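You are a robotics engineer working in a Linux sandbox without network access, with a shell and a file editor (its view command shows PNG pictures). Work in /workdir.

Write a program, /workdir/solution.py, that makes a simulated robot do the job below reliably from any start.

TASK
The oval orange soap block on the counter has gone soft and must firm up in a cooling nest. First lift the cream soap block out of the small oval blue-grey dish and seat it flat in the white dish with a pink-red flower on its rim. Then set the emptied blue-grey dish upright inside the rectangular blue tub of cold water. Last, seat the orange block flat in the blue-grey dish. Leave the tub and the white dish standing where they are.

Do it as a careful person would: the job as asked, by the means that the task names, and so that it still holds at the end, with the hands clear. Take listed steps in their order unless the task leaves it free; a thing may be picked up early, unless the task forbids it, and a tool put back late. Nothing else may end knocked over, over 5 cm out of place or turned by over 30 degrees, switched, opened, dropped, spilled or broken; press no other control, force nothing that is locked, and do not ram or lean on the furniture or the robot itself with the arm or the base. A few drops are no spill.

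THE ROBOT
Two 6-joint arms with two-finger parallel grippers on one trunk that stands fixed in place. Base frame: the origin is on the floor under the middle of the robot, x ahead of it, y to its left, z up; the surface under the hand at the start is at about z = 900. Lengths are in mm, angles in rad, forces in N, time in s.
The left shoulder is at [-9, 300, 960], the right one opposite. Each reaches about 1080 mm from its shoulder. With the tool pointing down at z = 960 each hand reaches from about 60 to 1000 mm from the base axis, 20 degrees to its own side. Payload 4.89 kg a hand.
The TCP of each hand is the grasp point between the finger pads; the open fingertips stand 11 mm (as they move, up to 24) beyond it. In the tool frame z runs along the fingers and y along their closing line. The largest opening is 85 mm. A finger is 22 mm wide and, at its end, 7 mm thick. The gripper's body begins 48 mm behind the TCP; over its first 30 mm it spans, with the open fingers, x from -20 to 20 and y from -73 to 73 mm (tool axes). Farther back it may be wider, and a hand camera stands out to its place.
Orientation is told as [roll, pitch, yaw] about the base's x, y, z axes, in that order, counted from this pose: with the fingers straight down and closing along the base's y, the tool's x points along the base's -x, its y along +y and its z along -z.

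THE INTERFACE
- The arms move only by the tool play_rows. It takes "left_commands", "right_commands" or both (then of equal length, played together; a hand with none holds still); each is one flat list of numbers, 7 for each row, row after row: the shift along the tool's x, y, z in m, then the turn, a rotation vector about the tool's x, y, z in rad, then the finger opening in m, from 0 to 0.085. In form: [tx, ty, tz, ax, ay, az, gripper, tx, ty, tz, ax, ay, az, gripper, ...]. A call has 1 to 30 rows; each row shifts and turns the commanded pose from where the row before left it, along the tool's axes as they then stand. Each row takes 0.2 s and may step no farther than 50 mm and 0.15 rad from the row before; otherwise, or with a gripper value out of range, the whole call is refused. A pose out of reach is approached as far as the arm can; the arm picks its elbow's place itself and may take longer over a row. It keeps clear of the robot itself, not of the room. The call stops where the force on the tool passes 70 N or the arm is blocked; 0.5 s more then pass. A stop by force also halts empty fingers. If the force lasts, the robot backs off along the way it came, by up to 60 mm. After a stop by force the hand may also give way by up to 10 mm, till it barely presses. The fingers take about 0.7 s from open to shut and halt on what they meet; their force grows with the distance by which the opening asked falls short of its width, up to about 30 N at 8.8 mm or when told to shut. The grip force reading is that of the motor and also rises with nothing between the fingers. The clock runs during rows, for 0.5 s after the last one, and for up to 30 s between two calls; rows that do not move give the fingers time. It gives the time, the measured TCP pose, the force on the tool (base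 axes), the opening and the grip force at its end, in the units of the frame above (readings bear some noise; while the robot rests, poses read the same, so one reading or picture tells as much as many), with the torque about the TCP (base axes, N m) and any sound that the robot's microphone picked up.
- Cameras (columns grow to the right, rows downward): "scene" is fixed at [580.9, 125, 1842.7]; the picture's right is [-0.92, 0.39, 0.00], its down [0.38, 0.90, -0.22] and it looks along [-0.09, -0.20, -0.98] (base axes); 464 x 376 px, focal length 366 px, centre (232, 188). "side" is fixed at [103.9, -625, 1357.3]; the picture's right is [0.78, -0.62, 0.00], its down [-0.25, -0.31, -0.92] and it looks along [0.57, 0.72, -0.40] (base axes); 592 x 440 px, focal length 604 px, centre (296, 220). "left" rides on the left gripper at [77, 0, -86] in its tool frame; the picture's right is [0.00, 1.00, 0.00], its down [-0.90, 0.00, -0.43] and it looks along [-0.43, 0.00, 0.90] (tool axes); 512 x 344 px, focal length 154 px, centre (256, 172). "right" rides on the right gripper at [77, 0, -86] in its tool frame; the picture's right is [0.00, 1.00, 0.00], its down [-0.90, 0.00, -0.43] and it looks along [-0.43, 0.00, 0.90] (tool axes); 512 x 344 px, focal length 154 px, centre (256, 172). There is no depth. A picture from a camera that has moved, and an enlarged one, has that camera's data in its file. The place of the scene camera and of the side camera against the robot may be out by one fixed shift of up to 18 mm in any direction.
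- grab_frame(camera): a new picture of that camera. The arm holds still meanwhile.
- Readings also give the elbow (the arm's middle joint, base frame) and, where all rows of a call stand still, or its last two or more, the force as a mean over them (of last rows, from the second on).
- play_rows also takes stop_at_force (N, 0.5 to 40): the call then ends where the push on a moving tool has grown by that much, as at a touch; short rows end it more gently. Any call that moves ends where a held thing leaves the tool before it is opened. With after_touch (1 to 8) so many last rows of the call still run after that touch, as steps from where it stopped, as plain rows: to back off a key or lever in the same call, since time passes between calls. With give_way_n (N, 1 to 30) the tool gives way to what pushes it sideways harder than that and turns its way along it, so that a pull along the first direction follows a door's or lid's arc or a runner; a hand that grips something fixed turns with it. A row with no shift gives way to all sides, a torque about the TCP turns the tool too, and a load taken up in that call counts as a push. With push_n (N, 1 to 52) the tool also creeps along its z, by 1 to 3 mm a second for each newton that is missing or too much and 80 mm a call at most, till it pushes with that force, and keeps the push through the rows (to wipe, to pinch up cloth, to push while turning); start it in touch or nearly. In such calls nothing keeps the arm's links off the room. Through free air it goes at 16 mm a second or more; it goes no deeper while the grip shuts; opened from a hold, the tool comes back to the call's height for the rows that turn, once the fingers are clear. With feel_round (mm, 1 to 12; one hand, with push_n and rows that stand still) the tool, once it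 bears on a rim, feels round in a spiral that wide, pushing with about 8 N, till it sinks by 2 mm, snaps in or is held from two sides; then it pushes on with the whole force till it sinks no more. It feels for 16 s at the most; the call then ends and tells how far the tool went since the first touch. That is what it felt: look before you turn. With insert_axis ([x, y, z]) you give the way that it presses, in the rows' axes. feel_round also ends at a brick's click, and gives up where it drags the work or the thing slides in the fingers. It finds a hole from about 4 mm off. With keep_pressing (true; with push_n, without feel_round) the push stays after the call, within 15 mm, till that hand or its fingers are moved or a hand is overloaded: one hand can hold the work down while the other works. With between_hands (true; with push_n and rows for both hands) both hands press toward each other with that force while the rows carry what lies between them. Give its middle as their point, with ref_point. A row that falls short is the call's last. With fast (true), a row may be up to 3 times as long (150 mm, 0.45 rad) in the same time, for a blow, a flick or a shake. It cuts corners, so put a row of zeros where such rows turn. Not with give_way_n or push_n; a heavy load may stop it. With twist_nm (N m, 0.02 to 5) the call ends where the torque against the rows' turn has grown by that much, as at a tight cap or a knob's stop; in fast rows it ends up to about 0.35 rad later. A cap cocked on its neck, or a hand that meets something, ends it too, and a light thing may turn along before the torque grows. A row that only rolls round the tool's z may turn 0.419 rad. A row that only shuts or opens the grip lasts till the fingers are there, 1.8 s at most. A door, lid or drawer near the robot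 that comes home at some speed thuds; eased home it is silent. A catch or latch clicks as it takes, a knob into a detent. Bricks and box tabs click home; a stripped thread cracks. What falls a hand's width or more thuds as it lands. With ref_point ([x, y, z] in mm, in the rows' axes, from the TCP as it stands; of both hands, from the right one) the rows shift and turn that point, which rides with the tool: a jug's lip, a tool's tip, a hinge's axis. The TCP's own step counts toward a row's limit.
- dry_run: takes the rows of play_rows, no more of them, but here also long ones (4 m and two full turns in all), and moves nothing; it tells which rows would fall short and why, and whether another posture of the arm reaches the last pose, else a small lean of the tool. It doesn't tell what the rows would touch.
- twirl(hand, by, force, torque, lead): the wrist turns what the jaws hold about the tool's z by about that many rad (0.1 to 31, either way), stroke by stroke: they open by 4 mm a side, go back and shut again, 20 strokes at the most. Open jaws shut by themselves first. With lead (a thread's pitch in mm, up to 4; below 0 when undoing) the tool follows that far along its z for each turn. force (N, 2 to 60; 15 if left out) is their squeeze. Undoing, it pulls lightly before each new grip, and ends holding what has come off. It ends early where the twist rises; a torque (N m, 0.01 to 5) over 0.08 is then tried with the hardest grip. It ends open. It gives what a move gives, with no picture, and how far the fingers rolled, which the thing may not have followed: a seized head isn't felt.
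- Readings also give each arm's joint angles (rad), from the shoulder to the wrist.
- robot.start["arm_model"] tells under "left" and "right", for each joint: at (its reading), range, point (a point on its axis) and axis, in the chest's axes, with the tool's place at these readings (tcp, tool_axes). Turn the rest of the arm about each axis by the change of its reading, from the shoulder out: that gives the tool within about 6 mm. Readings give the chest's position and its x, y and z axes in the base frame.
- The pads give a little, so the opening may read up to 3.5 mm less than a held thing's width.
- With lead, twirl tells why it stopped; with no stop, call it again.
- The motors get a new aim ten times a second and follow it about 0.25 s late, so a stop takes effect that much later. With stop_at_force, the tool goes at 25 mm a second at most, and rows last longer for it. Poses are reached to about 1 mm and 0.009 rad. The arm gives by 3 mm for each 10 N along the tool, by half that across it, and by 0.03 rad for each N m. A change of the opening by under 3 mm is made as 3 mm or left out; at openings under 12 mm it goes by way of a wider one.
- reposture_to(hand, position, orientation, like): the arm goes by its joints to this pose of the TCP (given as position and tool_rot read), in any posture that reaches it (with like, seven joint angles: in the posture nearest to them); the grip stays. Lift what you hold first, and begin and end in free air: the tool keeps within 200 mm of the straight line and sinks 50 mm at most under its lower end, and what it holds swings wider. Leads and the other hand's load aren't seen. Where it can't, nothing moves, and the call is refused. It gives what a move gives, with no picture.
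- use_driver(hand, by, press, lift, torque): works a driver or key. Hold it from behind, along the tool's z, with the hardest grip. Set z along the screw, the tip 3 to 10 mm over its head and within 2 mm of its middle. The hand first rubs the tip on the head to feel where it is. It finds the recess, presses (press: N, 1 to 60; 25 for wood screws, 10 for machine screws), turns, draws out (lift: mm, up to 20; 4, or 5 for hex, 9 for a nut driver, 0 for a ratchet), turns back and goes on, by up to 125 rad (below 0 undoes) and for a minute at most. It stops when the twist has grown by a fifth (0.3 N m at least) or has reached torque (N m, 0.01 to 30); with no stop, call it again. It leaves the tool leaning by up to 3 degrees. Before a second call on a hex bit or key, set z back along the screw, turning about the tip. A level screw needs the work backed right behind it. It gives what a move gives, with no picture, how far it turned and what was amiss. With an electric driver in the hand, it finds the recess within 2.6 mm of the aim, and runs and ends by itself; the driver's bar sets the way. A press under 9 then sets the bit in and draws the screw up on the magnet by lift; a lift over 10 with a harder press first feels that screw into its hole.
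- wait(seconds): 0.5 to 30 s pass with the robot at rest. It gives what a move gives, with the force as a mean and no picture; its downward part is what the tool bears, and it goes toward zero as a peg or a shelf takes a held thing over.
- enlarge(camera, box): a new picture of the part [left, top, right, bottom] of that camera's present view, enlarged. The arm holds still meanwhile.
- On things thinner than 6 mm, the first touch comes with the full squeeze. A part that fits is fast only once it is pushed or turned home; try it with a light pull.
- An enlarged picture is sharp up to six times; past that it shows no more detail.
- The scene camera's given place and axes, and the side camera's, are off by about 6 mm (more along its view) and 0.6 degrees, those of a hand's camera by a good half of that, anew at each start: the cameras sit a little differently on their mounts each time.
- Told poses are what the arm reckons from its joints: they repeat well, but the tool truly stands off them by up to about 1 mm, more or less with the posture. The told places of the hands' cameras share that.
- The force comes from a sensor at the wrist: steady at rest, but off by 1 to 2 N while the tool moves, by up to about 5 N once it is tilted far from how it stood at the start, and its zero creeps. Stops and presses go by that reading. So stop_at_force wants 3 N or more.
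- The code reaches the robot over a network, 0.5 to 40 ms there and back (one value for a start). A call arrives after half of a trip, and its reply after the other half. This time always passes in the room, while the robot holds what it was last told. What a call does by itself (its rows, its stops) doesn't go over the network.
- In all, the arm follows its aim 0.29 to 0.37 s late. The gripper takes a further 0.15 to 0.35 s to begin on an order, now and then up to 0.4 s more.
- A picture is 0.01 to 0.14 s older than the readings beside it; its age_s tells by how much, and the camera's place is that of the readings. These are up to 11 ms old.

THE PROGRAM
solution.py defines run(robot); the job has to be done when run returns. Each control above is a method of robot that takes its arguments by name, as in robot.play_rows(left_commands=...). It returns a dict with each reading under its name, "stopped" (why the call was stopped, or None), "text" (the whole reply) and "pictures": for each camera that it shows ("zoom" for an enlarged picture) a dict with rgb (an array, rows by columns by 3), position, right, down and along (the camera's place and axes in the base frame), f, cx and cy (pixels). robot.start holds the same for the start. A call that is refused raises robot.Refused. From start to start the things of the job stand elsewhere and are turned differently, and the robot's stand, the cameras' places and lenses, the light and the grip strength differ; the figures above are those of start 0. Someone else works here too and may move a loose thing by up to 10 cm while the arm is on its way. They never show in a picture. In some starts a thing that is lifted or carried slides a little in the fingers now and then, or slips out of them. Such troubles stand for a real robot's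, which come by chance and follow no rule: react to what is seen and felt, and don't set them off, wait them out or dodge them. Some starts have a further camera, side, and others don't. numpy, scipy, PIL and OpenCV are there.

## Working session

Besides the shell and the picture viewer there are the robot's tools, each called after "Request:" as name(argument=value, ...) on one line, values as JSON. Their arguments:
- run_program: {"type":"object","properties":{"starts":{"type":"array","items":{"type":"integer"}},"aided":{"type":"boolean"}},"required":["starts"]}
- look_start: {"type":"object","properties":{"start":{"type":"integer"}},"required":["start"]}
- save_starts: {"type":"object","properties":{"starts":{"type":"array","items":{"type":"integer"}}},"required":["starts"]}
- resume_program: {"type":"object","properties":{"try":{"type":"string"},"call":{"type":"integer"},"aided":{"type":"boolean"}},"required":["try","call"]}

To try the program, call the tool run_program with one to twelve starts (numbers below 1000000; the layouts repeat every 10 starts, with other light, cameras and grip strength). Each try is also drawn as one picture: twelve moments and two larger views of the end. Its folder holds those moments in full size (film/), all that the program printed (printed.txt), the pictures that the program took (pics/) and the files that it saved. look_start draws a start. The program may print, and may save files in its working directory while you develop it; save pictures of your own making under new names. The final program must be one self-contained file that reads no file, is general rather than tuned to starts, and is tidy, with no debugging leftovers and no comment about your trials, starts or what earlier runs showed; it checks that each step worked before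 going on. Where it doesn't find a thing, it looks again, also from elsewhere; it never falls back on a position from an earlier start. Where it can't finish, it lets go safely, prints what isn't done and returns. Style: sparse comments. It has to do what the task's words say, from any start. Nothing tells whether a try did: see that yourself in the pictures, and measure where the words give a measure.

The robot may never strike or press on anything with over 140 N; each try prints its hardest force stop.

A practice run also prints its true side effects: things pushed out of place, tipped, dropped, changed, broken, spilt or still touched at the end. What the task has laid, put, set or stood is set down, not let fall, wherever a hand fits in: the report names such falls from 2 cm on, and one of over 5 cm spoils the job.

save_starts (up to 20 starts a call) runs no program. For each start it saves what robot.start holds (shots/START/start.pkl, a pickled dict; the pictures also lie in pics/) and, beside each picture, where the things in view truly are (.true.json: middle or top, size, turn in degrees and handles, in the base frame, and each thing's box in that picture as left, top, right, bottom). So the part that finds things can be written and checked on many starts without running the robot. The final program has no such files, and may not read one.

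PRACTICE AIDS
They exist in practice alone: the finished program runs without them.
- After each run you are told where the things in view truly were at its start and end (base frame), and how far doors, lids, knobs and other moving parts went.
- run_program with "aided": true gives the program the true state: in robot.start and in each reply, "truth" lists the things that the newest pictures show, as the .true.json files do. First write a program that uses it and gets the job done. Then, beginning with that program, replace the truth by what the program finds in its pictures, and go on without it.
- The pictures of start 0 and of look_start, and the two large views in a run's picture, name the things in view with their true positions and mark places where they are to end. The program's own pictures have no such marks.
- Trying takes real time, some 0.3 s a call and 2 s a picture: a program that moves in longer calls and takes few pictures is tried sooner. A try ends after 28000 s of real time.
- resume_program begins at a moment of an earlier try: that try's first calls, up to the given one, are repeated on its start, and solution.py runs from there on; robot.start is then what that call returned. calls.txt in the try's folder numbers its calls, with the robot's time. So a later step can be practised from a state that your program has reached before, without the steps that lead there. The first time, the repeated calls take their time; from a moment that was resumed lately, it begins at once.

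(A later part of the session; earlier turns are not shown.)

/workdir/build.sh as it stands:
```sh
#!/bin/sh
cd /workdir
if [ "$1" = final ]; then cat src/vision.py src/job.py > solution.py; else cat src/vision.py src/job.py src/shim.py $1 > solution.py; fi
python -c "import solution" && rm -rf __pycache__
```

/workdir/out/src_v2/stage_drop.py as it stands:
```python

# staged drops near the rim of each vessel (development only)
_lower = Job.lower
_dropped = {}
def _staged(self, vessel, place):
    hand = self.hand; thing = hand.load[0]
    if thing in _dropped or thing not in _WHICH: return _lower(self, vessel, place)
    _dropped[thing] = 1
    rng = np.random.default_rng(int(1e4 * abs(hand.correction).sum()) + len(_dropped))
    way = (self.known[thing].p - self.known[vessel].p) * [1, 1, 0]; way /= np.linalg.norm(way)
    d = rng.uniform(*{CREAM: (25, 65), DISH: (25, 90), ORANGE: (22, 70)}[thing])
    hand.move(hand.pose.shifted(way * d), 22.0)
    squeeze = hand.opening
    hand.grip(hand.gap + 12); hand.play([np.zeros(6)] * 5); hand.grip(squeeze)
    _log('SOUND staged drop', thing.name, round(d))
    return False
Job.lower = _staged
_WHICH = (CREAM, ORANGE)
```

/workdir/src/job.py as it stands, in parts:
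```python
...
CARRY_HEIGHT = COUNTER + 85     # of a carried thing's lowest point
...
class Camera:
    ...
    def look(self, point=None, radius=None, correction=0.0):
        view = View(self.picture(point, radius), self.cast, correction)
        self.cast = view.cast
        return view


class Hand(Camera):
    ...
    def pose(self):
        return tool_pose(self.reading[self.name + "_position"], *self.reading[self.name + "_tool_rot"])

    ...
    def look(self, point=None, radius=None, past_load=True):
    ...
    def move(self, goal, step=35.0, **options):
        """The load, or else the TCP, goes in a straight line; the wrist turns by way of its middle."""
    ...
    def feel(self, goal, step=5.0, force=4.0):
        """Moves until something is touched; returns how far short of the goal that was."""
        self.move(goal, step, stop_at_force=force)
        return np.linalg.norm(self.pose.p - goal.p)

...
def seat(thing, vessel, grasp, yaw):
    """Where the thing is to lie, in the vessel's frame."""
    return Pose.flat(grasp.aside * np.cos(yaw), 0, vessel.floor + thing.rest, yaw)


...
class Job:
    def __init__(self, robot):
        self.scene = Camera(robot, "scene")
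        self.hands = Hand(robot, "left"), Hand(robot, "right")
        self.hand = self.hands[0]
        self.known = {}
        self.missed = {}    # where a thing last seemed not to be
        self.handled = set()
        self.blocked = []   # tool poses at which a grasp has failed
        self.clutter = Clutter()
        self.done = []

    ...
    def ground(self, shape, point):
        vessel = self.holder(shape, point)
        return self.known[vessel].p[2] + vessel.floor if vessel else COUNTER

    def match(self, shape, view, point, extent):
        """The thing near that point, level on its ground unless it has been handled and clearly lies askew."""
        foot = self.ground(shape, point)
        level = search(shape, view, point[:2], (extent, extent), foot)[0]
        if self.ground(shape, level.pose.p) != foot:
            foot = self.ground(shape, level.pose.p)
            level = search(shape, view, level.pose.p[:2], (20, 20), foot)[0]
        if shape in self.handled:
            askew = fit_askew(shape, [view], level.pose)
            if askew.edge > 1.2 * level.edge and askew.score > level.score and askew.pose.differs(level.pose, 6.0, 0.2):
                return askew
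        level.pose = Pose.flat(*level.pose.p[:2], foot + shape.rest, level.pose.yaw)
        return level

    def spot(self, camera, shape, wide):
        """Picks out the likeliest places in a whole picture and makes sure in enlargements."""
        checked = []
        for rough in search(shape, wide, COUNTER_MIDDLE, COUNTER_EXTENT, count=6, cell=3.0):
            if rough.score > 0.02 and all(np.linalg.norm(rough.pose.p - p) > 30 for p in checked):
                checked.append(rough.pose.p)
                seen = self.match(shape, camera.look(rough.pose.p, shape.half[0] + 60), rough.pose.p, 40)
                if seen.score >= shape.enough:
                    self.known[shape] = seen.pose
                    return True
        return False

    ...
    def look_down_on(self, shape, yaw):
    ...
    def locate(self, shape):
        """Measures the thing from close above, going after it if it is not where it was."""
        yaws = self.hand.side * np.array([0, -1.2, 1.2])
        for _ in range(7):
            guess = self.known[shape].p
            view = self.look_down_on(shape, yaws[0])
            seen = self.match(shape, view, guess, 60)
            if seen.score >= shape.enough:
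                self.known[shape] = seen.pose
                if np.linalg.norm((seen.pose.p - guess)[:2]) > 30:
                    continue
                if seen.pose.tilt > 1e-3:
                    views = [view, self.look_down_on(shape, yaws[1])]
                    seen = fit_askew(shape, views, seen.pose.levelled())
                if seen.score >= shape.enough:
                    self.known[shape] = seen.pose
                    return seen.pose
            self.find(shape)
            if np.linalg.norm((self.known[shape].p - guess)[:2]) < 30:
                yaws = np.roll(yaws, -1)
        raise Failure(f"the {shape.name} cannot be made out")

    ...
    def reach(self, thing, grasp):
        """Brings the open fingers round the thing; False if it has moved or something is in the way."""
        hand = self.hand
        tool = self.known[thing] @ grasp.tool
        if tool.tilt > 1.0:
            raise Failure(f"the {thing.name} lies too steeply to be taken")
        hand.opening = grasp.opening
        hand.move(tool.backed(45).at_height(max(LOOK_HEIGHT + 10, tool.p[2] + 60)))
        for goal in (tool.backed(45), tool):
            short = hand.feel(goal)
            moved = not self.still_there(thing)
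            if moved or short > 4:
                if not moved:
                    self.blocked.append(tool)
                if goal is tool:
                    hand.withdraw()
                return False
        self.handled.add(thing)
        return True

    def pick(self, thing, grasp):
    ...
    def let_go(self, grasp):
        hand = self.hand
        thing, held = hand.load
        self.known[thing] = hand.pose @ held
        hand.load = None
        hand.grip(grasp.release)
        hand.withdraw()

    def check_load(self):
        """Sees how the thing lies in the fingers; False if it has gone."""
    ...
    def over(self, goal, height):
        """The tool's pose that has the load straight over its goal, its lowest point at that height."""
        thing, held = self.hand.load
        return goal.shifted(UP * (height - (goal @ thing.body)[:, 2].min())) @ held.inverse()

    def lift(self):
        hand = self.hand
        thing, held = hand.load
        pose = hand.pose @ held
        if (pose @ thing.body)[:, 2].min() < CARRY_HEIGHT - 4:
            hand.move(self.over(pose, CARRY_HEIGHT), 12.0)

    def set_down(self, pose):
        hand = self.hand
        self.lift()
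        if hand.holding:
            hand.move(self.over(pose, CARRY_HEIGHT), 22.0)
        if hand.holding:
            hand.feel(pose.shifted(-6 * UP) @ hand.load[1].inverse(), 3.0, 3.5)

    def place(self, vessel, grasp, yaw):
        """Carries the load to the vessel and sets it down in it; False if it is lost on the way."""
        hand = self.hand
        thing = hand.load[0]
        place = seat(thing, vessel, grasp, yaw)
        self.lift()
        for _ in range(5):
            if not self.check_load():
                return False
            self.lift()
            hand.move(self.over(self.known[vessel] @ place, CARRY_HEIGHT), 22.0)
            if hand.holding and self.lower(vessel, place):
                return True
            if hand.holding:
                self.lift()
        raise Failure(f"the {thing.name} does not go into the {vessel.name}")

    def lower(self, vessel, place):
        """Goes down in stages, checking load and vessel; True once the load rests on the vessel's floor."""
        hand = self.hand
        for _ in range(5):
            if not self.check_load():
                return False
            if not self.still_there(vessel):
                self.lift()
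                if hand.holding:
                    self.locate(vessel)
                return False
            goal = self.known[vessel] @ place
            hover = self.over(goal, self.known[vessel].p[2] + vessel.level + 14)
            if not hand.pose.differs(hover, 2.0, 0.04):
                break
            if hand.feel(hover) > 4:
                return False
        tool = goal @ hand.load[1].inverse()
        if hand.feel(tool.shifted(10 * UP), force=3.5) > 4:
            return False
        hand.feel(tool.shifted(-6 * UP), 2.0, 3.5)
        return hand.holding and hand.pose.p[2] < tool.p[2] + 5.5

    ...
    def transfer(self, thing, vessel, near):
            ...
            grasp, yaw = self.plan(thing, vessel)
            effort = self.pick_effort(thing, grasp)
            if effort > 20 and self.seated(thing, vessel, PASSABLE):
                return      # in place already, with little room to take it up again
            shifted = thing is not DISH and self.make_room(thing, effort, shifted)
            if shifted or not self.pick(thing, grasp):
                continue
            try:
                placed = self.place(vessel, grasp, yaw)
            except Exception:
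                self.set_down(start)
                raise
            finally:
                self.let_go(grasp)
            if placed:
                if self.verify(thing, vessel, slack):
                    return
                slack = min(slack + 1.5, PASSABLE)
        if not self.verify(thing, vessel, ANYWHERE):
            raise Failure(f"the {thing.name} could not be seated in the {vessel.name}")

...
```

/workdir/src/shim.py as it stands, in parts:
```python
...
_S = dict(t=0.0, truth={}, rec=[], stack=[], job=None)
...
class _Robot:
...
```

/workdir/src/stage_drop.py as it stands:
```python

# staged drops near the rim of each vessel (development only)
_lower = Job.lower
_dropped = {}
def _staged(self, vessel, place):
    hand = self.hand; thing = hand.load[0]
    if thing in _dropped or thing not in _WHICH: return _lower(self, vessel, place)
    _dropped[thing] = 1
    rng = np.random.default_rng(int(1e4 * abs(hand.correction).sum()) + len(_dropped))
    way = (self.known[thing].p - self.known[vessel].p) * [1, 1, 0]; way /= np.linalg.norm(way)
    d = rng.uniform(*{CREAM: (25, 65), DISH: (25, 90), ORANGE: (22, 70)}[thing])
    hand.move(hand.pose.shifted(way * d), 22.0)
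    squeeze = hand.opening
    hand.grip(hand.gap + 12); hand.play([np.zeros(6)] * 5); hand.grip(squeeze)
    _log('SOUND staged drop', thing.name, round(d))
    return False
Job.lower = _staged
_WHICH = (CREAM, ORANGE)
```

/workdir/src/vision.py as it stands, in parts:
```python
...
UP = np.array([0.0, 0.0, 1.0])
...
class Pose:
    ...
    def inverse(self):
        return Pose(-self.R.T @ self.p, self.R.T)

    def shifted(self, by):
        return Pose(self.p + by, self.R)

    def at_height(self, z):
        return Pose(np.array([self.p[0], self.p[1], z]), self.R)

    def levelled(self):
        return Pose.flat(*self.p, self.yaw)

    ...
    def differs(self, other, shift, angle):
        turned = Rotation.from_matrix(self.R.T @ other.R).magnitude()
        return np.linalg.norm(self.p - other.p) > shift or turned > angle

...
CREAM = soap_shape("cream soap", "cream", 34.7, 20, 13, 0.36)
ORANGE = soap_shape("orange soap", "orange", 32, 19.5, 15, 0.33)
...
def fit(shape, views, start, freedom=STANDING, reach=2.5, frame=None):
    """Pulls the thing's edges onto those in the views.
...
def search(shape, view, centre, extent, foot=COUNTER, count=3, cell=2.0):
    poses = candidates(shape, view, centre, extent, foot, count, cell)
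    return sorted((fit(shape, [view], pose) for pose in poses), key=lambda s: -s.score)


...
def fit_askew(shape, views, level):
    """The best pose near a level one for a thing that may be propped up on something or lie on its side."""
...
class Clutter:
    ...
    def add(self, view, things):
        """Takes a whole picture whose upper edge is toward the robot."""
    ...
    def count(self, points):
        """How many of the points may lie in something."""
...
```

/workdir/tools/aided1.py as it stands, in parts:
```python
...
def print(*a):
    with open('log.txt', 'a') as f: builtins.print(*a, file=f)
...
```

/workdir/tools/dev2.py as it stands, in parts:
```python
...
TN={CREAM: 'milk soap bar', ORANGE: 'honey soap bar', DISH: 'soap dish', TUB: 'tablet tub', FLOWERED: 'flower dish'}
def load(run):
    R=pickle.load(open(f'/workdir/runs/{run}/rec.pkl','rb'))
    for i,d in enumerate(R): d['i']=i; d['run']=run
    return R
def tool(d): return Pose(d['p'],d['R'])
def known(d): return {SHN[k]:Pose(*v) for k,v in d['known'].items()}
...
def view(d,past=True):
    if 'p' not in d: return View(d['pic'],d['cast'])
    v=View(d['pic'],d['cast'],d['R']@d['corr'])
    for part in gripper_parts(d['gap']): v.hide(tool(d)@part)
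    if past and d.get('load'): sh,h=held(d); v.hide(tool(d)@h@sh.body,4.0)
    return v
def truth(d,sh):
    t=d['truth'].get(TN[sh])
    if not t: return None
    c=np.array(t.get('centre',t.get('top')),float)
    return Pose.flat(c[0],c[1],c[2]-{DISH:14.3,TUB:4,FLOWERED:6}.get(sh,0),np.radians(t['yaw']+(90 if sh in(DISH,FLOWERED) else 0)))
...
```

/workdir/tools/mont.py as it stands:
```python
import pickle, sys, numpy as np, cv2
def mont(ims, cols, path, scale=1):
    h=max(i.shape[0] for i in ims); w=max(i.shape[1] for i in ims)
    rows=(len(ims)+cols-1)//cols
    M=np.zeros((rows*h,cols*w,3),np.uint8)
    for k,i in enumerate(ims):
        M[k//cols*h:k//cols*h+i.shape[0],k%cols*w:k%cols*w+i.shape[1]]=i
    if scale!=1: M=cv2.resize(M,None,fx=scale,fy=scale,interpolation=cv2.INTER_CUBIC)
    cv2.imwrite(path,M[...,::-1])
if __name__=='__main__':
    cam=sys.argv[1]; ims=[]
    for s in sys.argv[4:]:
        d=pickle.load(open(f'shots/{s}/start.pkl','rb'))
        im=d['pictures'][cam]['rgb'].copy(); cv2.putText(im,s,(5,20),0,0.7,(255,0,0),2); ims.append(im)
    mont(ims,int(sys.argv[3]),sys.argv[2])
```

View /workdir/out/m.png

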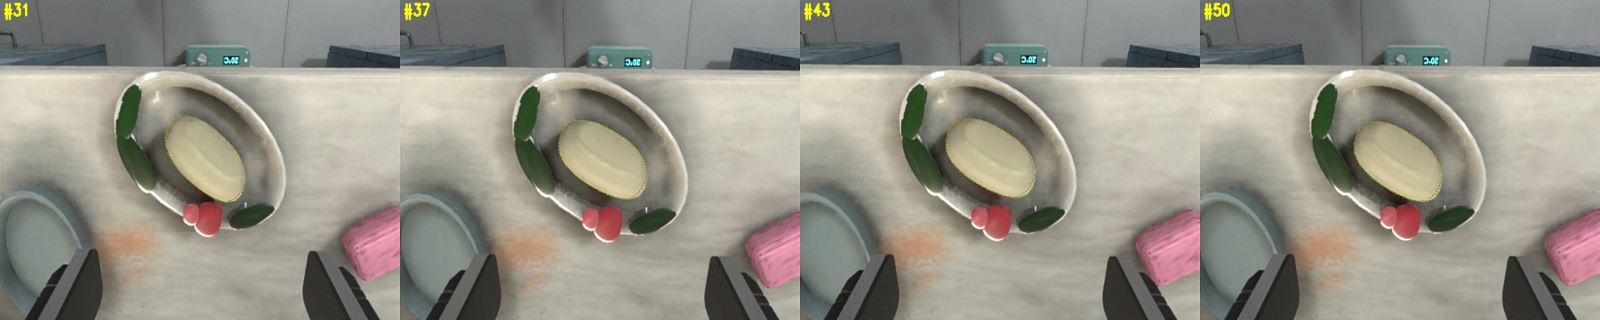

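```bash
cd /workdir && python - <<'E'
def sub(path, old, new):
    s=open(path).read(); assert s.count(old)==1,(path,old[:50],s.count(old)); open(path,'w').write(s.replace(old,new))
J='src/job.py'
s=open(J).read()
a=s.index('    def match('); b=s.index('    def spot(')
s=s[:a]+'''    def match(self, shape, views, point, extent):
        """The thing near that point, level on its ground unless it has been handled and clearly lies askew."""
        foot = self.ground(shape, point)
        level = search(shape, views[0], point[:2], (extent, extent), foot)[0]
        if self.ground(shape, level.pose.p) != foot:
            foot = self.ground(shape, level.pose.p)
            level = search(shape, views[0], level.pose.p[:2], (20, 20), foot)[0]
        if len(views) > 1:
            level = fit(shape, views, level.pose)
        if shape in self.handled:
            askew = fit_askew(shape, views, level.pose)
            if askew.edge > 1.2 * level.edge and askew.score > level.score and askew.pose.differs(level.pose, 6.0, 0.2):
                return askew
        level.pose = level.pose.levelled().at_height(foot + shape.rest)
        return level

'''+s[b:]
open(J,'w').write(s)
sub(J,'''self.match(shape, camera.look(rough.pose.p, shape.half[0] + 60), rough.pose.p, 40)''','''self.match(shape, [camera.look(rough.pose.p, shape.half[0] + 60)], rough.pose.p, 40)''')
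sub(J,'''            view = self.look_down_on(shape, yaws[0])
            seen = self.match(shape, view, guess, 60)
''','''            views = [self.look_down_on(shape, yaws[0])]
            seen = self.match(shape, views, guess, 60)
''')
sub(J,'''                if seen.pose.tilt > 1e-3:
                    views = [view, self.look_down_on(shape, yaws[1])]
                    seen = fit_askew(shape, views, seen.pose.levelled())
''','''                if seen.pose.tilt > 1e-3 or shape in self.unsettled:
                    views.append(self.look_down_on(shape, yaws[1]))
                    seen = self.match(shape, views, guess, 60)
''')
sub(J,'''        self.missed = {}    # where a thing last seemed not to be
        self.handled = set()
        self.blocked = []   # tool poses at which a grasp has failed
''','''        self.missed = {}        # where a thing last seemed not to be
        self.handled = set()
        self.unsettled = set()  # handled, and not felt to stand in its vessel since
        self.blocked = []       # tool poses at which a grasp has failed
''')
sub(J,'''        self.handled.add(thing)
''','''        self.handled.add(thing)
        self.unsettled.add(thing)
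''')
s=open(J).read()
a=s.index('    def set_down('); b=s.index('    def lower(')
s=s[:a]+'''    def set_down(self, pose):
        hand = self.hand
        self.lift()
        if hand.holding:
            hand.move(self.over(pose, CARRY_HEIGHT), 22.0)
        if hand.holding:
            hand.feel(pose.shifted(-6 * UP) @ hand.load[1].inverse(), 3.0, 3.5)

    def place(self, vessel, grasp, yaw):
        """Carries the load to the vessel and sets it down in it; False if it is lost or doesn't go in."""
        hand = self.hand
        place = seat(hand.load[0], vessel, grasp, yaw)
        for _ in range(3):
            self.lift()
            if not self.check_load():
                break
            self.lift()
            hand.move(self.over(self.known[vessel] @ place, CARRY_HEIGHT), 22.0)
            if self.lower(vessel, place):
                return True
        return False

'''+s[b:]
open(J,'w').write(s)
sub(J,'''        if (pose @ thing.body)[:, 2].min() < CARRY_HEIGHT - 4:''','''        if hand.holding and (pose @ thing.body)[:, 2].min() < CARRY_HEIGHT - 4:''')
sub(J,'''            try:
                placed = self.place(vessel, grasp, yaw)
            except Exception:
                self.set_down(start)
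                raise
            finally:
                self.let_go(grasp)
            if placed:
''','''            placed = False
            try:
                placed = self.place(vessel, grasp, yaw)
            finally:
                if not placed:
                    self.set_down(start)
                self.let_go(grasp)
            if placed:
                self.unsettled.remove(thing)
''')
E
cat > tools/w4.py <<'E'
import sys; sys.path.insert(0,'/workdir/tools')
from dev2 import *
# two-view decision on recorded pairs: consecutive locate pictures, and calibration pairs of the flat things
for run in sorted(x.split('/')[-2] for x in glob.glob('/workdir/runs/0[12][0-9]*/rec.pkl')):
    if run[:3] not in ('016','020'): continue
    R=load(run)
    for a,d in zip(R,R[1:]):
        last=d['tag'].split('/')[-1]
        for sh in (CREAM,ORANGE):
            if last=='locate:'+sh.name.split()[0] and a['tag']==d['tag'] and d['zoom'] and a['zoom'] and tool(a).differs(tool(d),999,0.5):
                j=Job.__new__(Job); j.known=known(d); tp=truth(d,sh); vs=[view(a),view(d)]
                lv=fit(sh,vs,search(sh,vs[0],tp.p[:2],(40,40),j.ground(sh,tp.p))[0].pose); ak=fit_askew(sh,vs,lv.pose)
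                print(run[4:],d['i'],'tt',d['truth'][TN[sh]].get('tilt',0),'ratio %.2f t%d'%(ak.edge/lv.edge,np.degrees(ak.pose.tilt)))
E
python tools/w4.py; awk '$2>96 && $2<106' runs/020_start41/calls.txt | tr '\n' ';'
python - <<'E'
import sys; sys.path.insert(0,'/workdir/tools')
from mont import mont
import cv2,glob
ims=[]
for s in (202,203,205,206):
    c=[l.split() for l in open(f'/workdir/runs/017_start{s}/calls.txt')]
    print(s,''.join(x[3][0] for x in c))
c=[l.split() for l in open(f'/workdir/runs/017_start207/calls.txt')]; print(207,''.join(x[3][0] for x in c))
E
```

```text
start41 100 tt 95 ratio 1.50 t84
start41 108 tt 95 ratio 1.50 t85
start45 27 tt 61 ratio 1.75 t61
start45 57 tt 61 ratio 2.13 t61
start45 62 tt 61 ratio 2.32 t61
start41 25 tt 61 ratio 1.35 t59
start41 28 tt 61 ratio 1.34 t58
start45 81 tt 65 ratio 1.18 t64
start45 85 tt 65 ratio 1.59 t61
start45 92 tt 65 ratio 1.64 t63
78 97.0 s play_rows;79 98.5 s play_rows;80 100.2 s play_rows;81 100.2 s enlarge;82 100.4 s grab_frame;83 102.2 s play_rows;84 102.2 s enlarge;85 104.0 s play_rows;86 104.0 s enlarge;87 104.3 s grab_frame;202 pgpggeeeeeppepepepepegpeegppepeppepeepeeppppppeeppepepepepegpegppepepppppegpegppepeppepeepeeppppppeepeegpegppepeppepeepeeppppppeepeepeeppeepp
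203 pgpggeeeeeppepepepepegpeegppepeppepeepeeppppppeeppepepepepegpegppepepppegpegppepeppepeepeeppppppeepeegpegppepeppepeepeeppppppeepeepeeppeepp
205 pgpggeeeeeppepepepepegpeegppepeppepeepeeppppppeeppepepepepegpegppepeppppppegpegppepeppepeepeeppppppeepeegpegppepeppepeepeeppppppeeeeeeppeepp
206 pgpggeeeeeppepepepepegpeegppepeppepeepeeppppppeeppepepepepegpegppepepppegpegppepeppepeepeeppppppeepeegpegppepeppepeepeeppppppeepeepeeppeepp
207 pgpggeeeeeppepepepepegpeegppepeppepeepeeppppppeeppepepepepegpegppepeppepeepeeppppppeepeegpegppepeppepeepeeppppppeepeepeeppeepp
```

```bash
cd /workdir && python - <<'E'
import sys; sys.path.insert(0,'/workdir/tools')
from mont import mont
import cv2,glob
ims=[]
for s in (202,203,205,206):
    c=[l.split() for l in open(f'runs/017_start{s}/calls.txt')]
    pics=sorted(p for p in glob.glob(f'runs/017_start{s}/pics/*.png') if not p.split('/')[-1].startswith('000'))
    idx=[i for i,x in enumerate(c) if x[3][0] in 'eg']
    assert len(idx)==len(pics),(len(idx),len(pics))
    print(s,' '.join(x[1]+x[3][0] for x in c[60:80]))
    k=[n for n,i in enumerate(idx) if i>=61 and c[i][3][0]=='e']
    for n in (k[0],k[1],k[2],k[4]):
        im=cv2.resize(cv2.imread(pics[n])[...,::-1].copy(),(400,300)); cv2.putText(im,'%d t=%s'%(s,c[idx[n]][1]),(4,18),0,.6,(255,255,0),2); ims.append(im)
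mont(ims,4,'out/m.png',0.8)
E
```

```text
202 75.7p 75.7e 75.9g 80.2p 84.0p 84.0e 86.8p 86.9e 88.5p 90.4p 91.7p 93.3p 97.0p 97.0e 97.2g 99.3p 99.3e 99.7g 103.3p 107.2p
203 76.6p 76.7e 76.8g 81.0p 84.9p 84.9e 87.7p 87.7e 89.5p 91.0p 94.6p 94.6e 94.8g 97.3p 97.3e 97.5g 101.7p 105.5p 105.5e 108.3p
205 72.0p 72.0e 72.1g 76.3p 80.1p 80.1e 83.0p 83.0e 84.4p 85.8p 87.0p 88.6p 89.4p 93.0p 93.0e 93.2g 94.8p 94.8e 95.1g 99.3p
206 73.7p 73.8e 73.9g 78.1p 81.9p 81.9e 84.5p 84.5e 86.3p 87.7p 91.3p 91.3e 91.5g 93.4p 93.4e 93.5g 97.7p 101.5p 101.5e 104.1p
```

View /workdir/out/m.png

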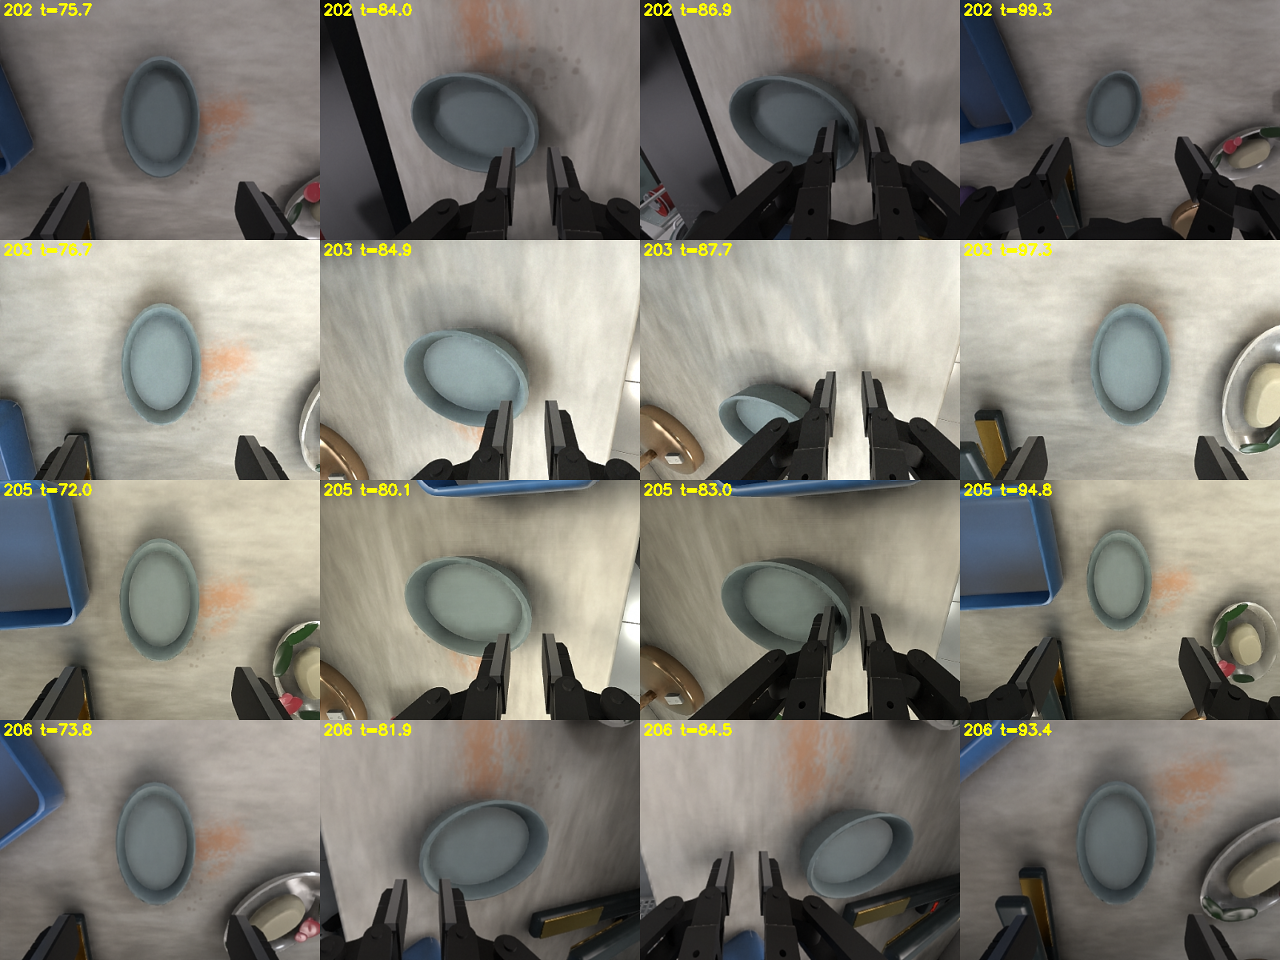

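```bash
cd /workdir && sed -n '68,71p' runs/017_start205/calls.txt && sed -i 's/if askew.edge > 1.2 \* level.edge and askew.score > level.score and askew.pose.differs(level.pose, 6.0, 0.2):/clearer = askew.edge > (1.2 if len(views) == 1 else 1.12) * level.edge and askew.score > level.score\n            if clearer and askew.pose.differs(level.pose, 6.0, 0.2):/' src/job.py && grep -n -A1 "clearer =" src/job.py && cat > src/test_lift.py <<'E'

def run(robot):
    r = _Robot(robot); job = Job(r); hand = job.hand = job.hands[1]; hand.opening = 0.0; hand.cast = np.zeros(2, np.float32)
    def say():
        hand.look(); t = _S['truth']['soap dish']
        print('t %.1f' % _S['t'], 'z %.1f' % hand.pose.p[2], 'gap', hand.gap, 'grip', hand.reading['right_grasp_force'], 'dish in tool', (hand.pose.inverse() @ np.array(t['centre'], float)).round(0), 'tilt', t.get('tilt', 0))
    say()
    for _ in range(9):
        hand.move(hand.pose.shifted(UP * 10), 12.0); say()
E
./build.sh src/test_lift.py
```

```text
68 83.0 s enlarge
69 84.4 s play_rows
70 85.8 s play_rows
71 87.0 s play_rows
255:            clearer = askew.edge > (1.2 if len(views) == 1 else 1.12) * level.edge and askew.score > level.score
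256-            if clearer and askew.pose.differs(level.pose, 6.0, 0.2):
```

Request:
resume_program(try="017_start205", call=69, aided=true)

```text
start 205: the program ran to its end; ended at 93 s after 23 calls; force stops 0; side effects: none; picture: runs/021_start205/film.png
truly, at the start (base frame, mm): milk soap bar middle [480.0, 20.0, 929.0], turned 178.0 degrees; flower dish top [563.0, 210.0, 906.0], turned -61.0 degrees; soap dish middle [480.0, 20.0, 914.0], turned 90.0 degrees; tablet tub top [438.0, -140.0, 904.0], turned -87.0 degrees; honey soap bar middle [505.0, -403.0, 915.0], turned -105.0 degrees; grey dish top [480.0, 20.0, 916.0], turned 90.0 degrees; make-up mirror head middle [769.0, 210.0, 1150.0], turned to 0.0 degrees (shut -35.0, open 35.0); flowered soap dish middle [563.0, 210.0, 912.0], turned -61.0 degrees; laundry tablet tub middle [438.0, -140.0, 925.0], turned -87.0 degrees; heated roller middle [702.0, -329.0, 973.0], turned -90.0 degrees; make-up sponge middle [469.0, 320.0, 914.0]; make-up mirror switch middle [723.0, 210.0, 925.0], turned to -7.0 degrees (shut -7.0, open 7.0); heated roller middle [702.0, -383.0, 973.0], turned -90.0 degrees; heated roller middle [579.0, -460.0, 929.0], turned -90.0 degrees; roller heater lid middle [728.0, -410.0, 1007.0], turned to -0.0 degrees (shut 0.0, open 100.0); clothes peg jaw middle [417.0, -448.0, 905.0], turned to -0.0 degrees (shut 0.0, open 11.0)
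truly, at the end (base frame, mm): milk soap bar middle [562.0, 210.0, 919.0], turned -150.0 degrees; flower dish top [563.0, 210.0, 906.0], turned -61.0 degrees; soap dish middle [479.0, 19.0, 914.0], turned 90.0 degrees; tablet tub top [438.0, -140.0, 904.0], turned -87.0 degrees; honey soap bar middle [505.0, -403.0, 915.0], turned -105.0 degrees; grey dish top [479.0, 19.0, 916.0], turned 90.0 degrees; laundry tablet tub middle [438.0, -140.0, 925.0], turned -87.0 degrees; flowered soap dish middle [563.0, 210.0, 912.0], turned -61.0 degrees; make-up sponge middle [469.0, 320.0, 914.0]; straightener top arm middle [673.0, -90.0, 945.0], turned to 9.0 degrees (shut 0.0, open 9.0); face powder compact lid middle [549.0, 440.0, 915.0], turned to -0.0 degrees (shut 0.0, open 150.0); face powder compact middle [549.0, 440.0, 905.0], turned -78.0 degrees; mask spatula middle [448.0, 520.0, 902.0], turned -85.0 degrees; mixing cup middle [469.0, 590.0, 935.0], turned -90.0 degrees; hair straightener middle [690.0, -104.0, 915.0], turned -90.0 degrees; make-up mirror switch middle [723.0, 210.0, 925.0], turned to -7.0 degrees (shut -7.0, open 7.0)
truly, parts that move: make-up mirror head turns from -35 (shut) to 35 (open) degrees: 0 at the start, 0 to 0 on the way, 0 at the end; make-up mirror switch turns from -7 (shut) to 7 (open) degrees: -7 at the start, -7 to -7 on the way, -7 at the end; roller heater lid turns from 0 (shut) to 100 (open) degrees: -0 at the start, -0 to -0 on the way, -0 at the end; clothes peg jaw turns from 0 (shut) to 11 (open) degrees: -0 at the start, -0 to -0 on the way, -0 at the end; straightener top arm turns from 0 (shut) to 9 (open) degrees: 9 at the start, 9 to 9 on the way, 9 at the end; face powder compact lid turns from 0 (shut) to 150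 (open) degrees: -0 at the start, -0 to -0 on the way, -0 at the end; clothes peg jaw turns from 0 (shut) to 11 (open) degrees: -0 at the start, -0 to -0 on the way, -0 at the end; clothes peg jaw turns from 0 (shut) to 11 (open) degrees: -0 at the start, -0 to -0 on the way, -0 at the end
t 0.0 z 940.6 gap 5.5 grip 24.1 dish in tool [  0. -49.  39.] tilt 1
t 86.3 z 950.0 gap 6.2 grip 1.9 dish in tool [  0. -47.  46.] tilt 6
t 87.2 z 960.4 gap 4.7 grip 23.4 dish in tool [ -0. -45.  55.] tilt 7
t 88.3 z 970.6 gap 0.0 grip 20.3 dish in tool [ -0. -43.  70.] tilt 0
t 89.2 z 980.2 gap 0.0 grip 19.8 dish in tool [ -0. -40.  79.] tilt 0
t 90.0 z 990.3 gap 0.0 grip 20.5 dish in tool [ -0. -37.  89.] tilt 0
t 90.8 z 1001.1 gap 0.0 grip 20.4 dish in tool [ -0. -35. 100.] tilt 0
t 91.7 z 1010.7 gap 0.0 grip 20.5 dish in tool [ -0. -33. 109.] tilt 0
t 92.5 z 1021.2 gap 0.0 grip 20.5 dish in tool [ -0. -30. 119.] tilt 0
t 93.4 z 1031.0 gap 0.0 grip 20.2 dish in tool [ -0. -27. 128.] tilt 0
```

```bash
cd /workdir && sed -i 's/^_WHICH = .*/_WHICH = (CREAM, DISH, ORANGE)/' src/stage_drop.py && ./build.sh src/stage_drop.py
```

```text
(no output)
```

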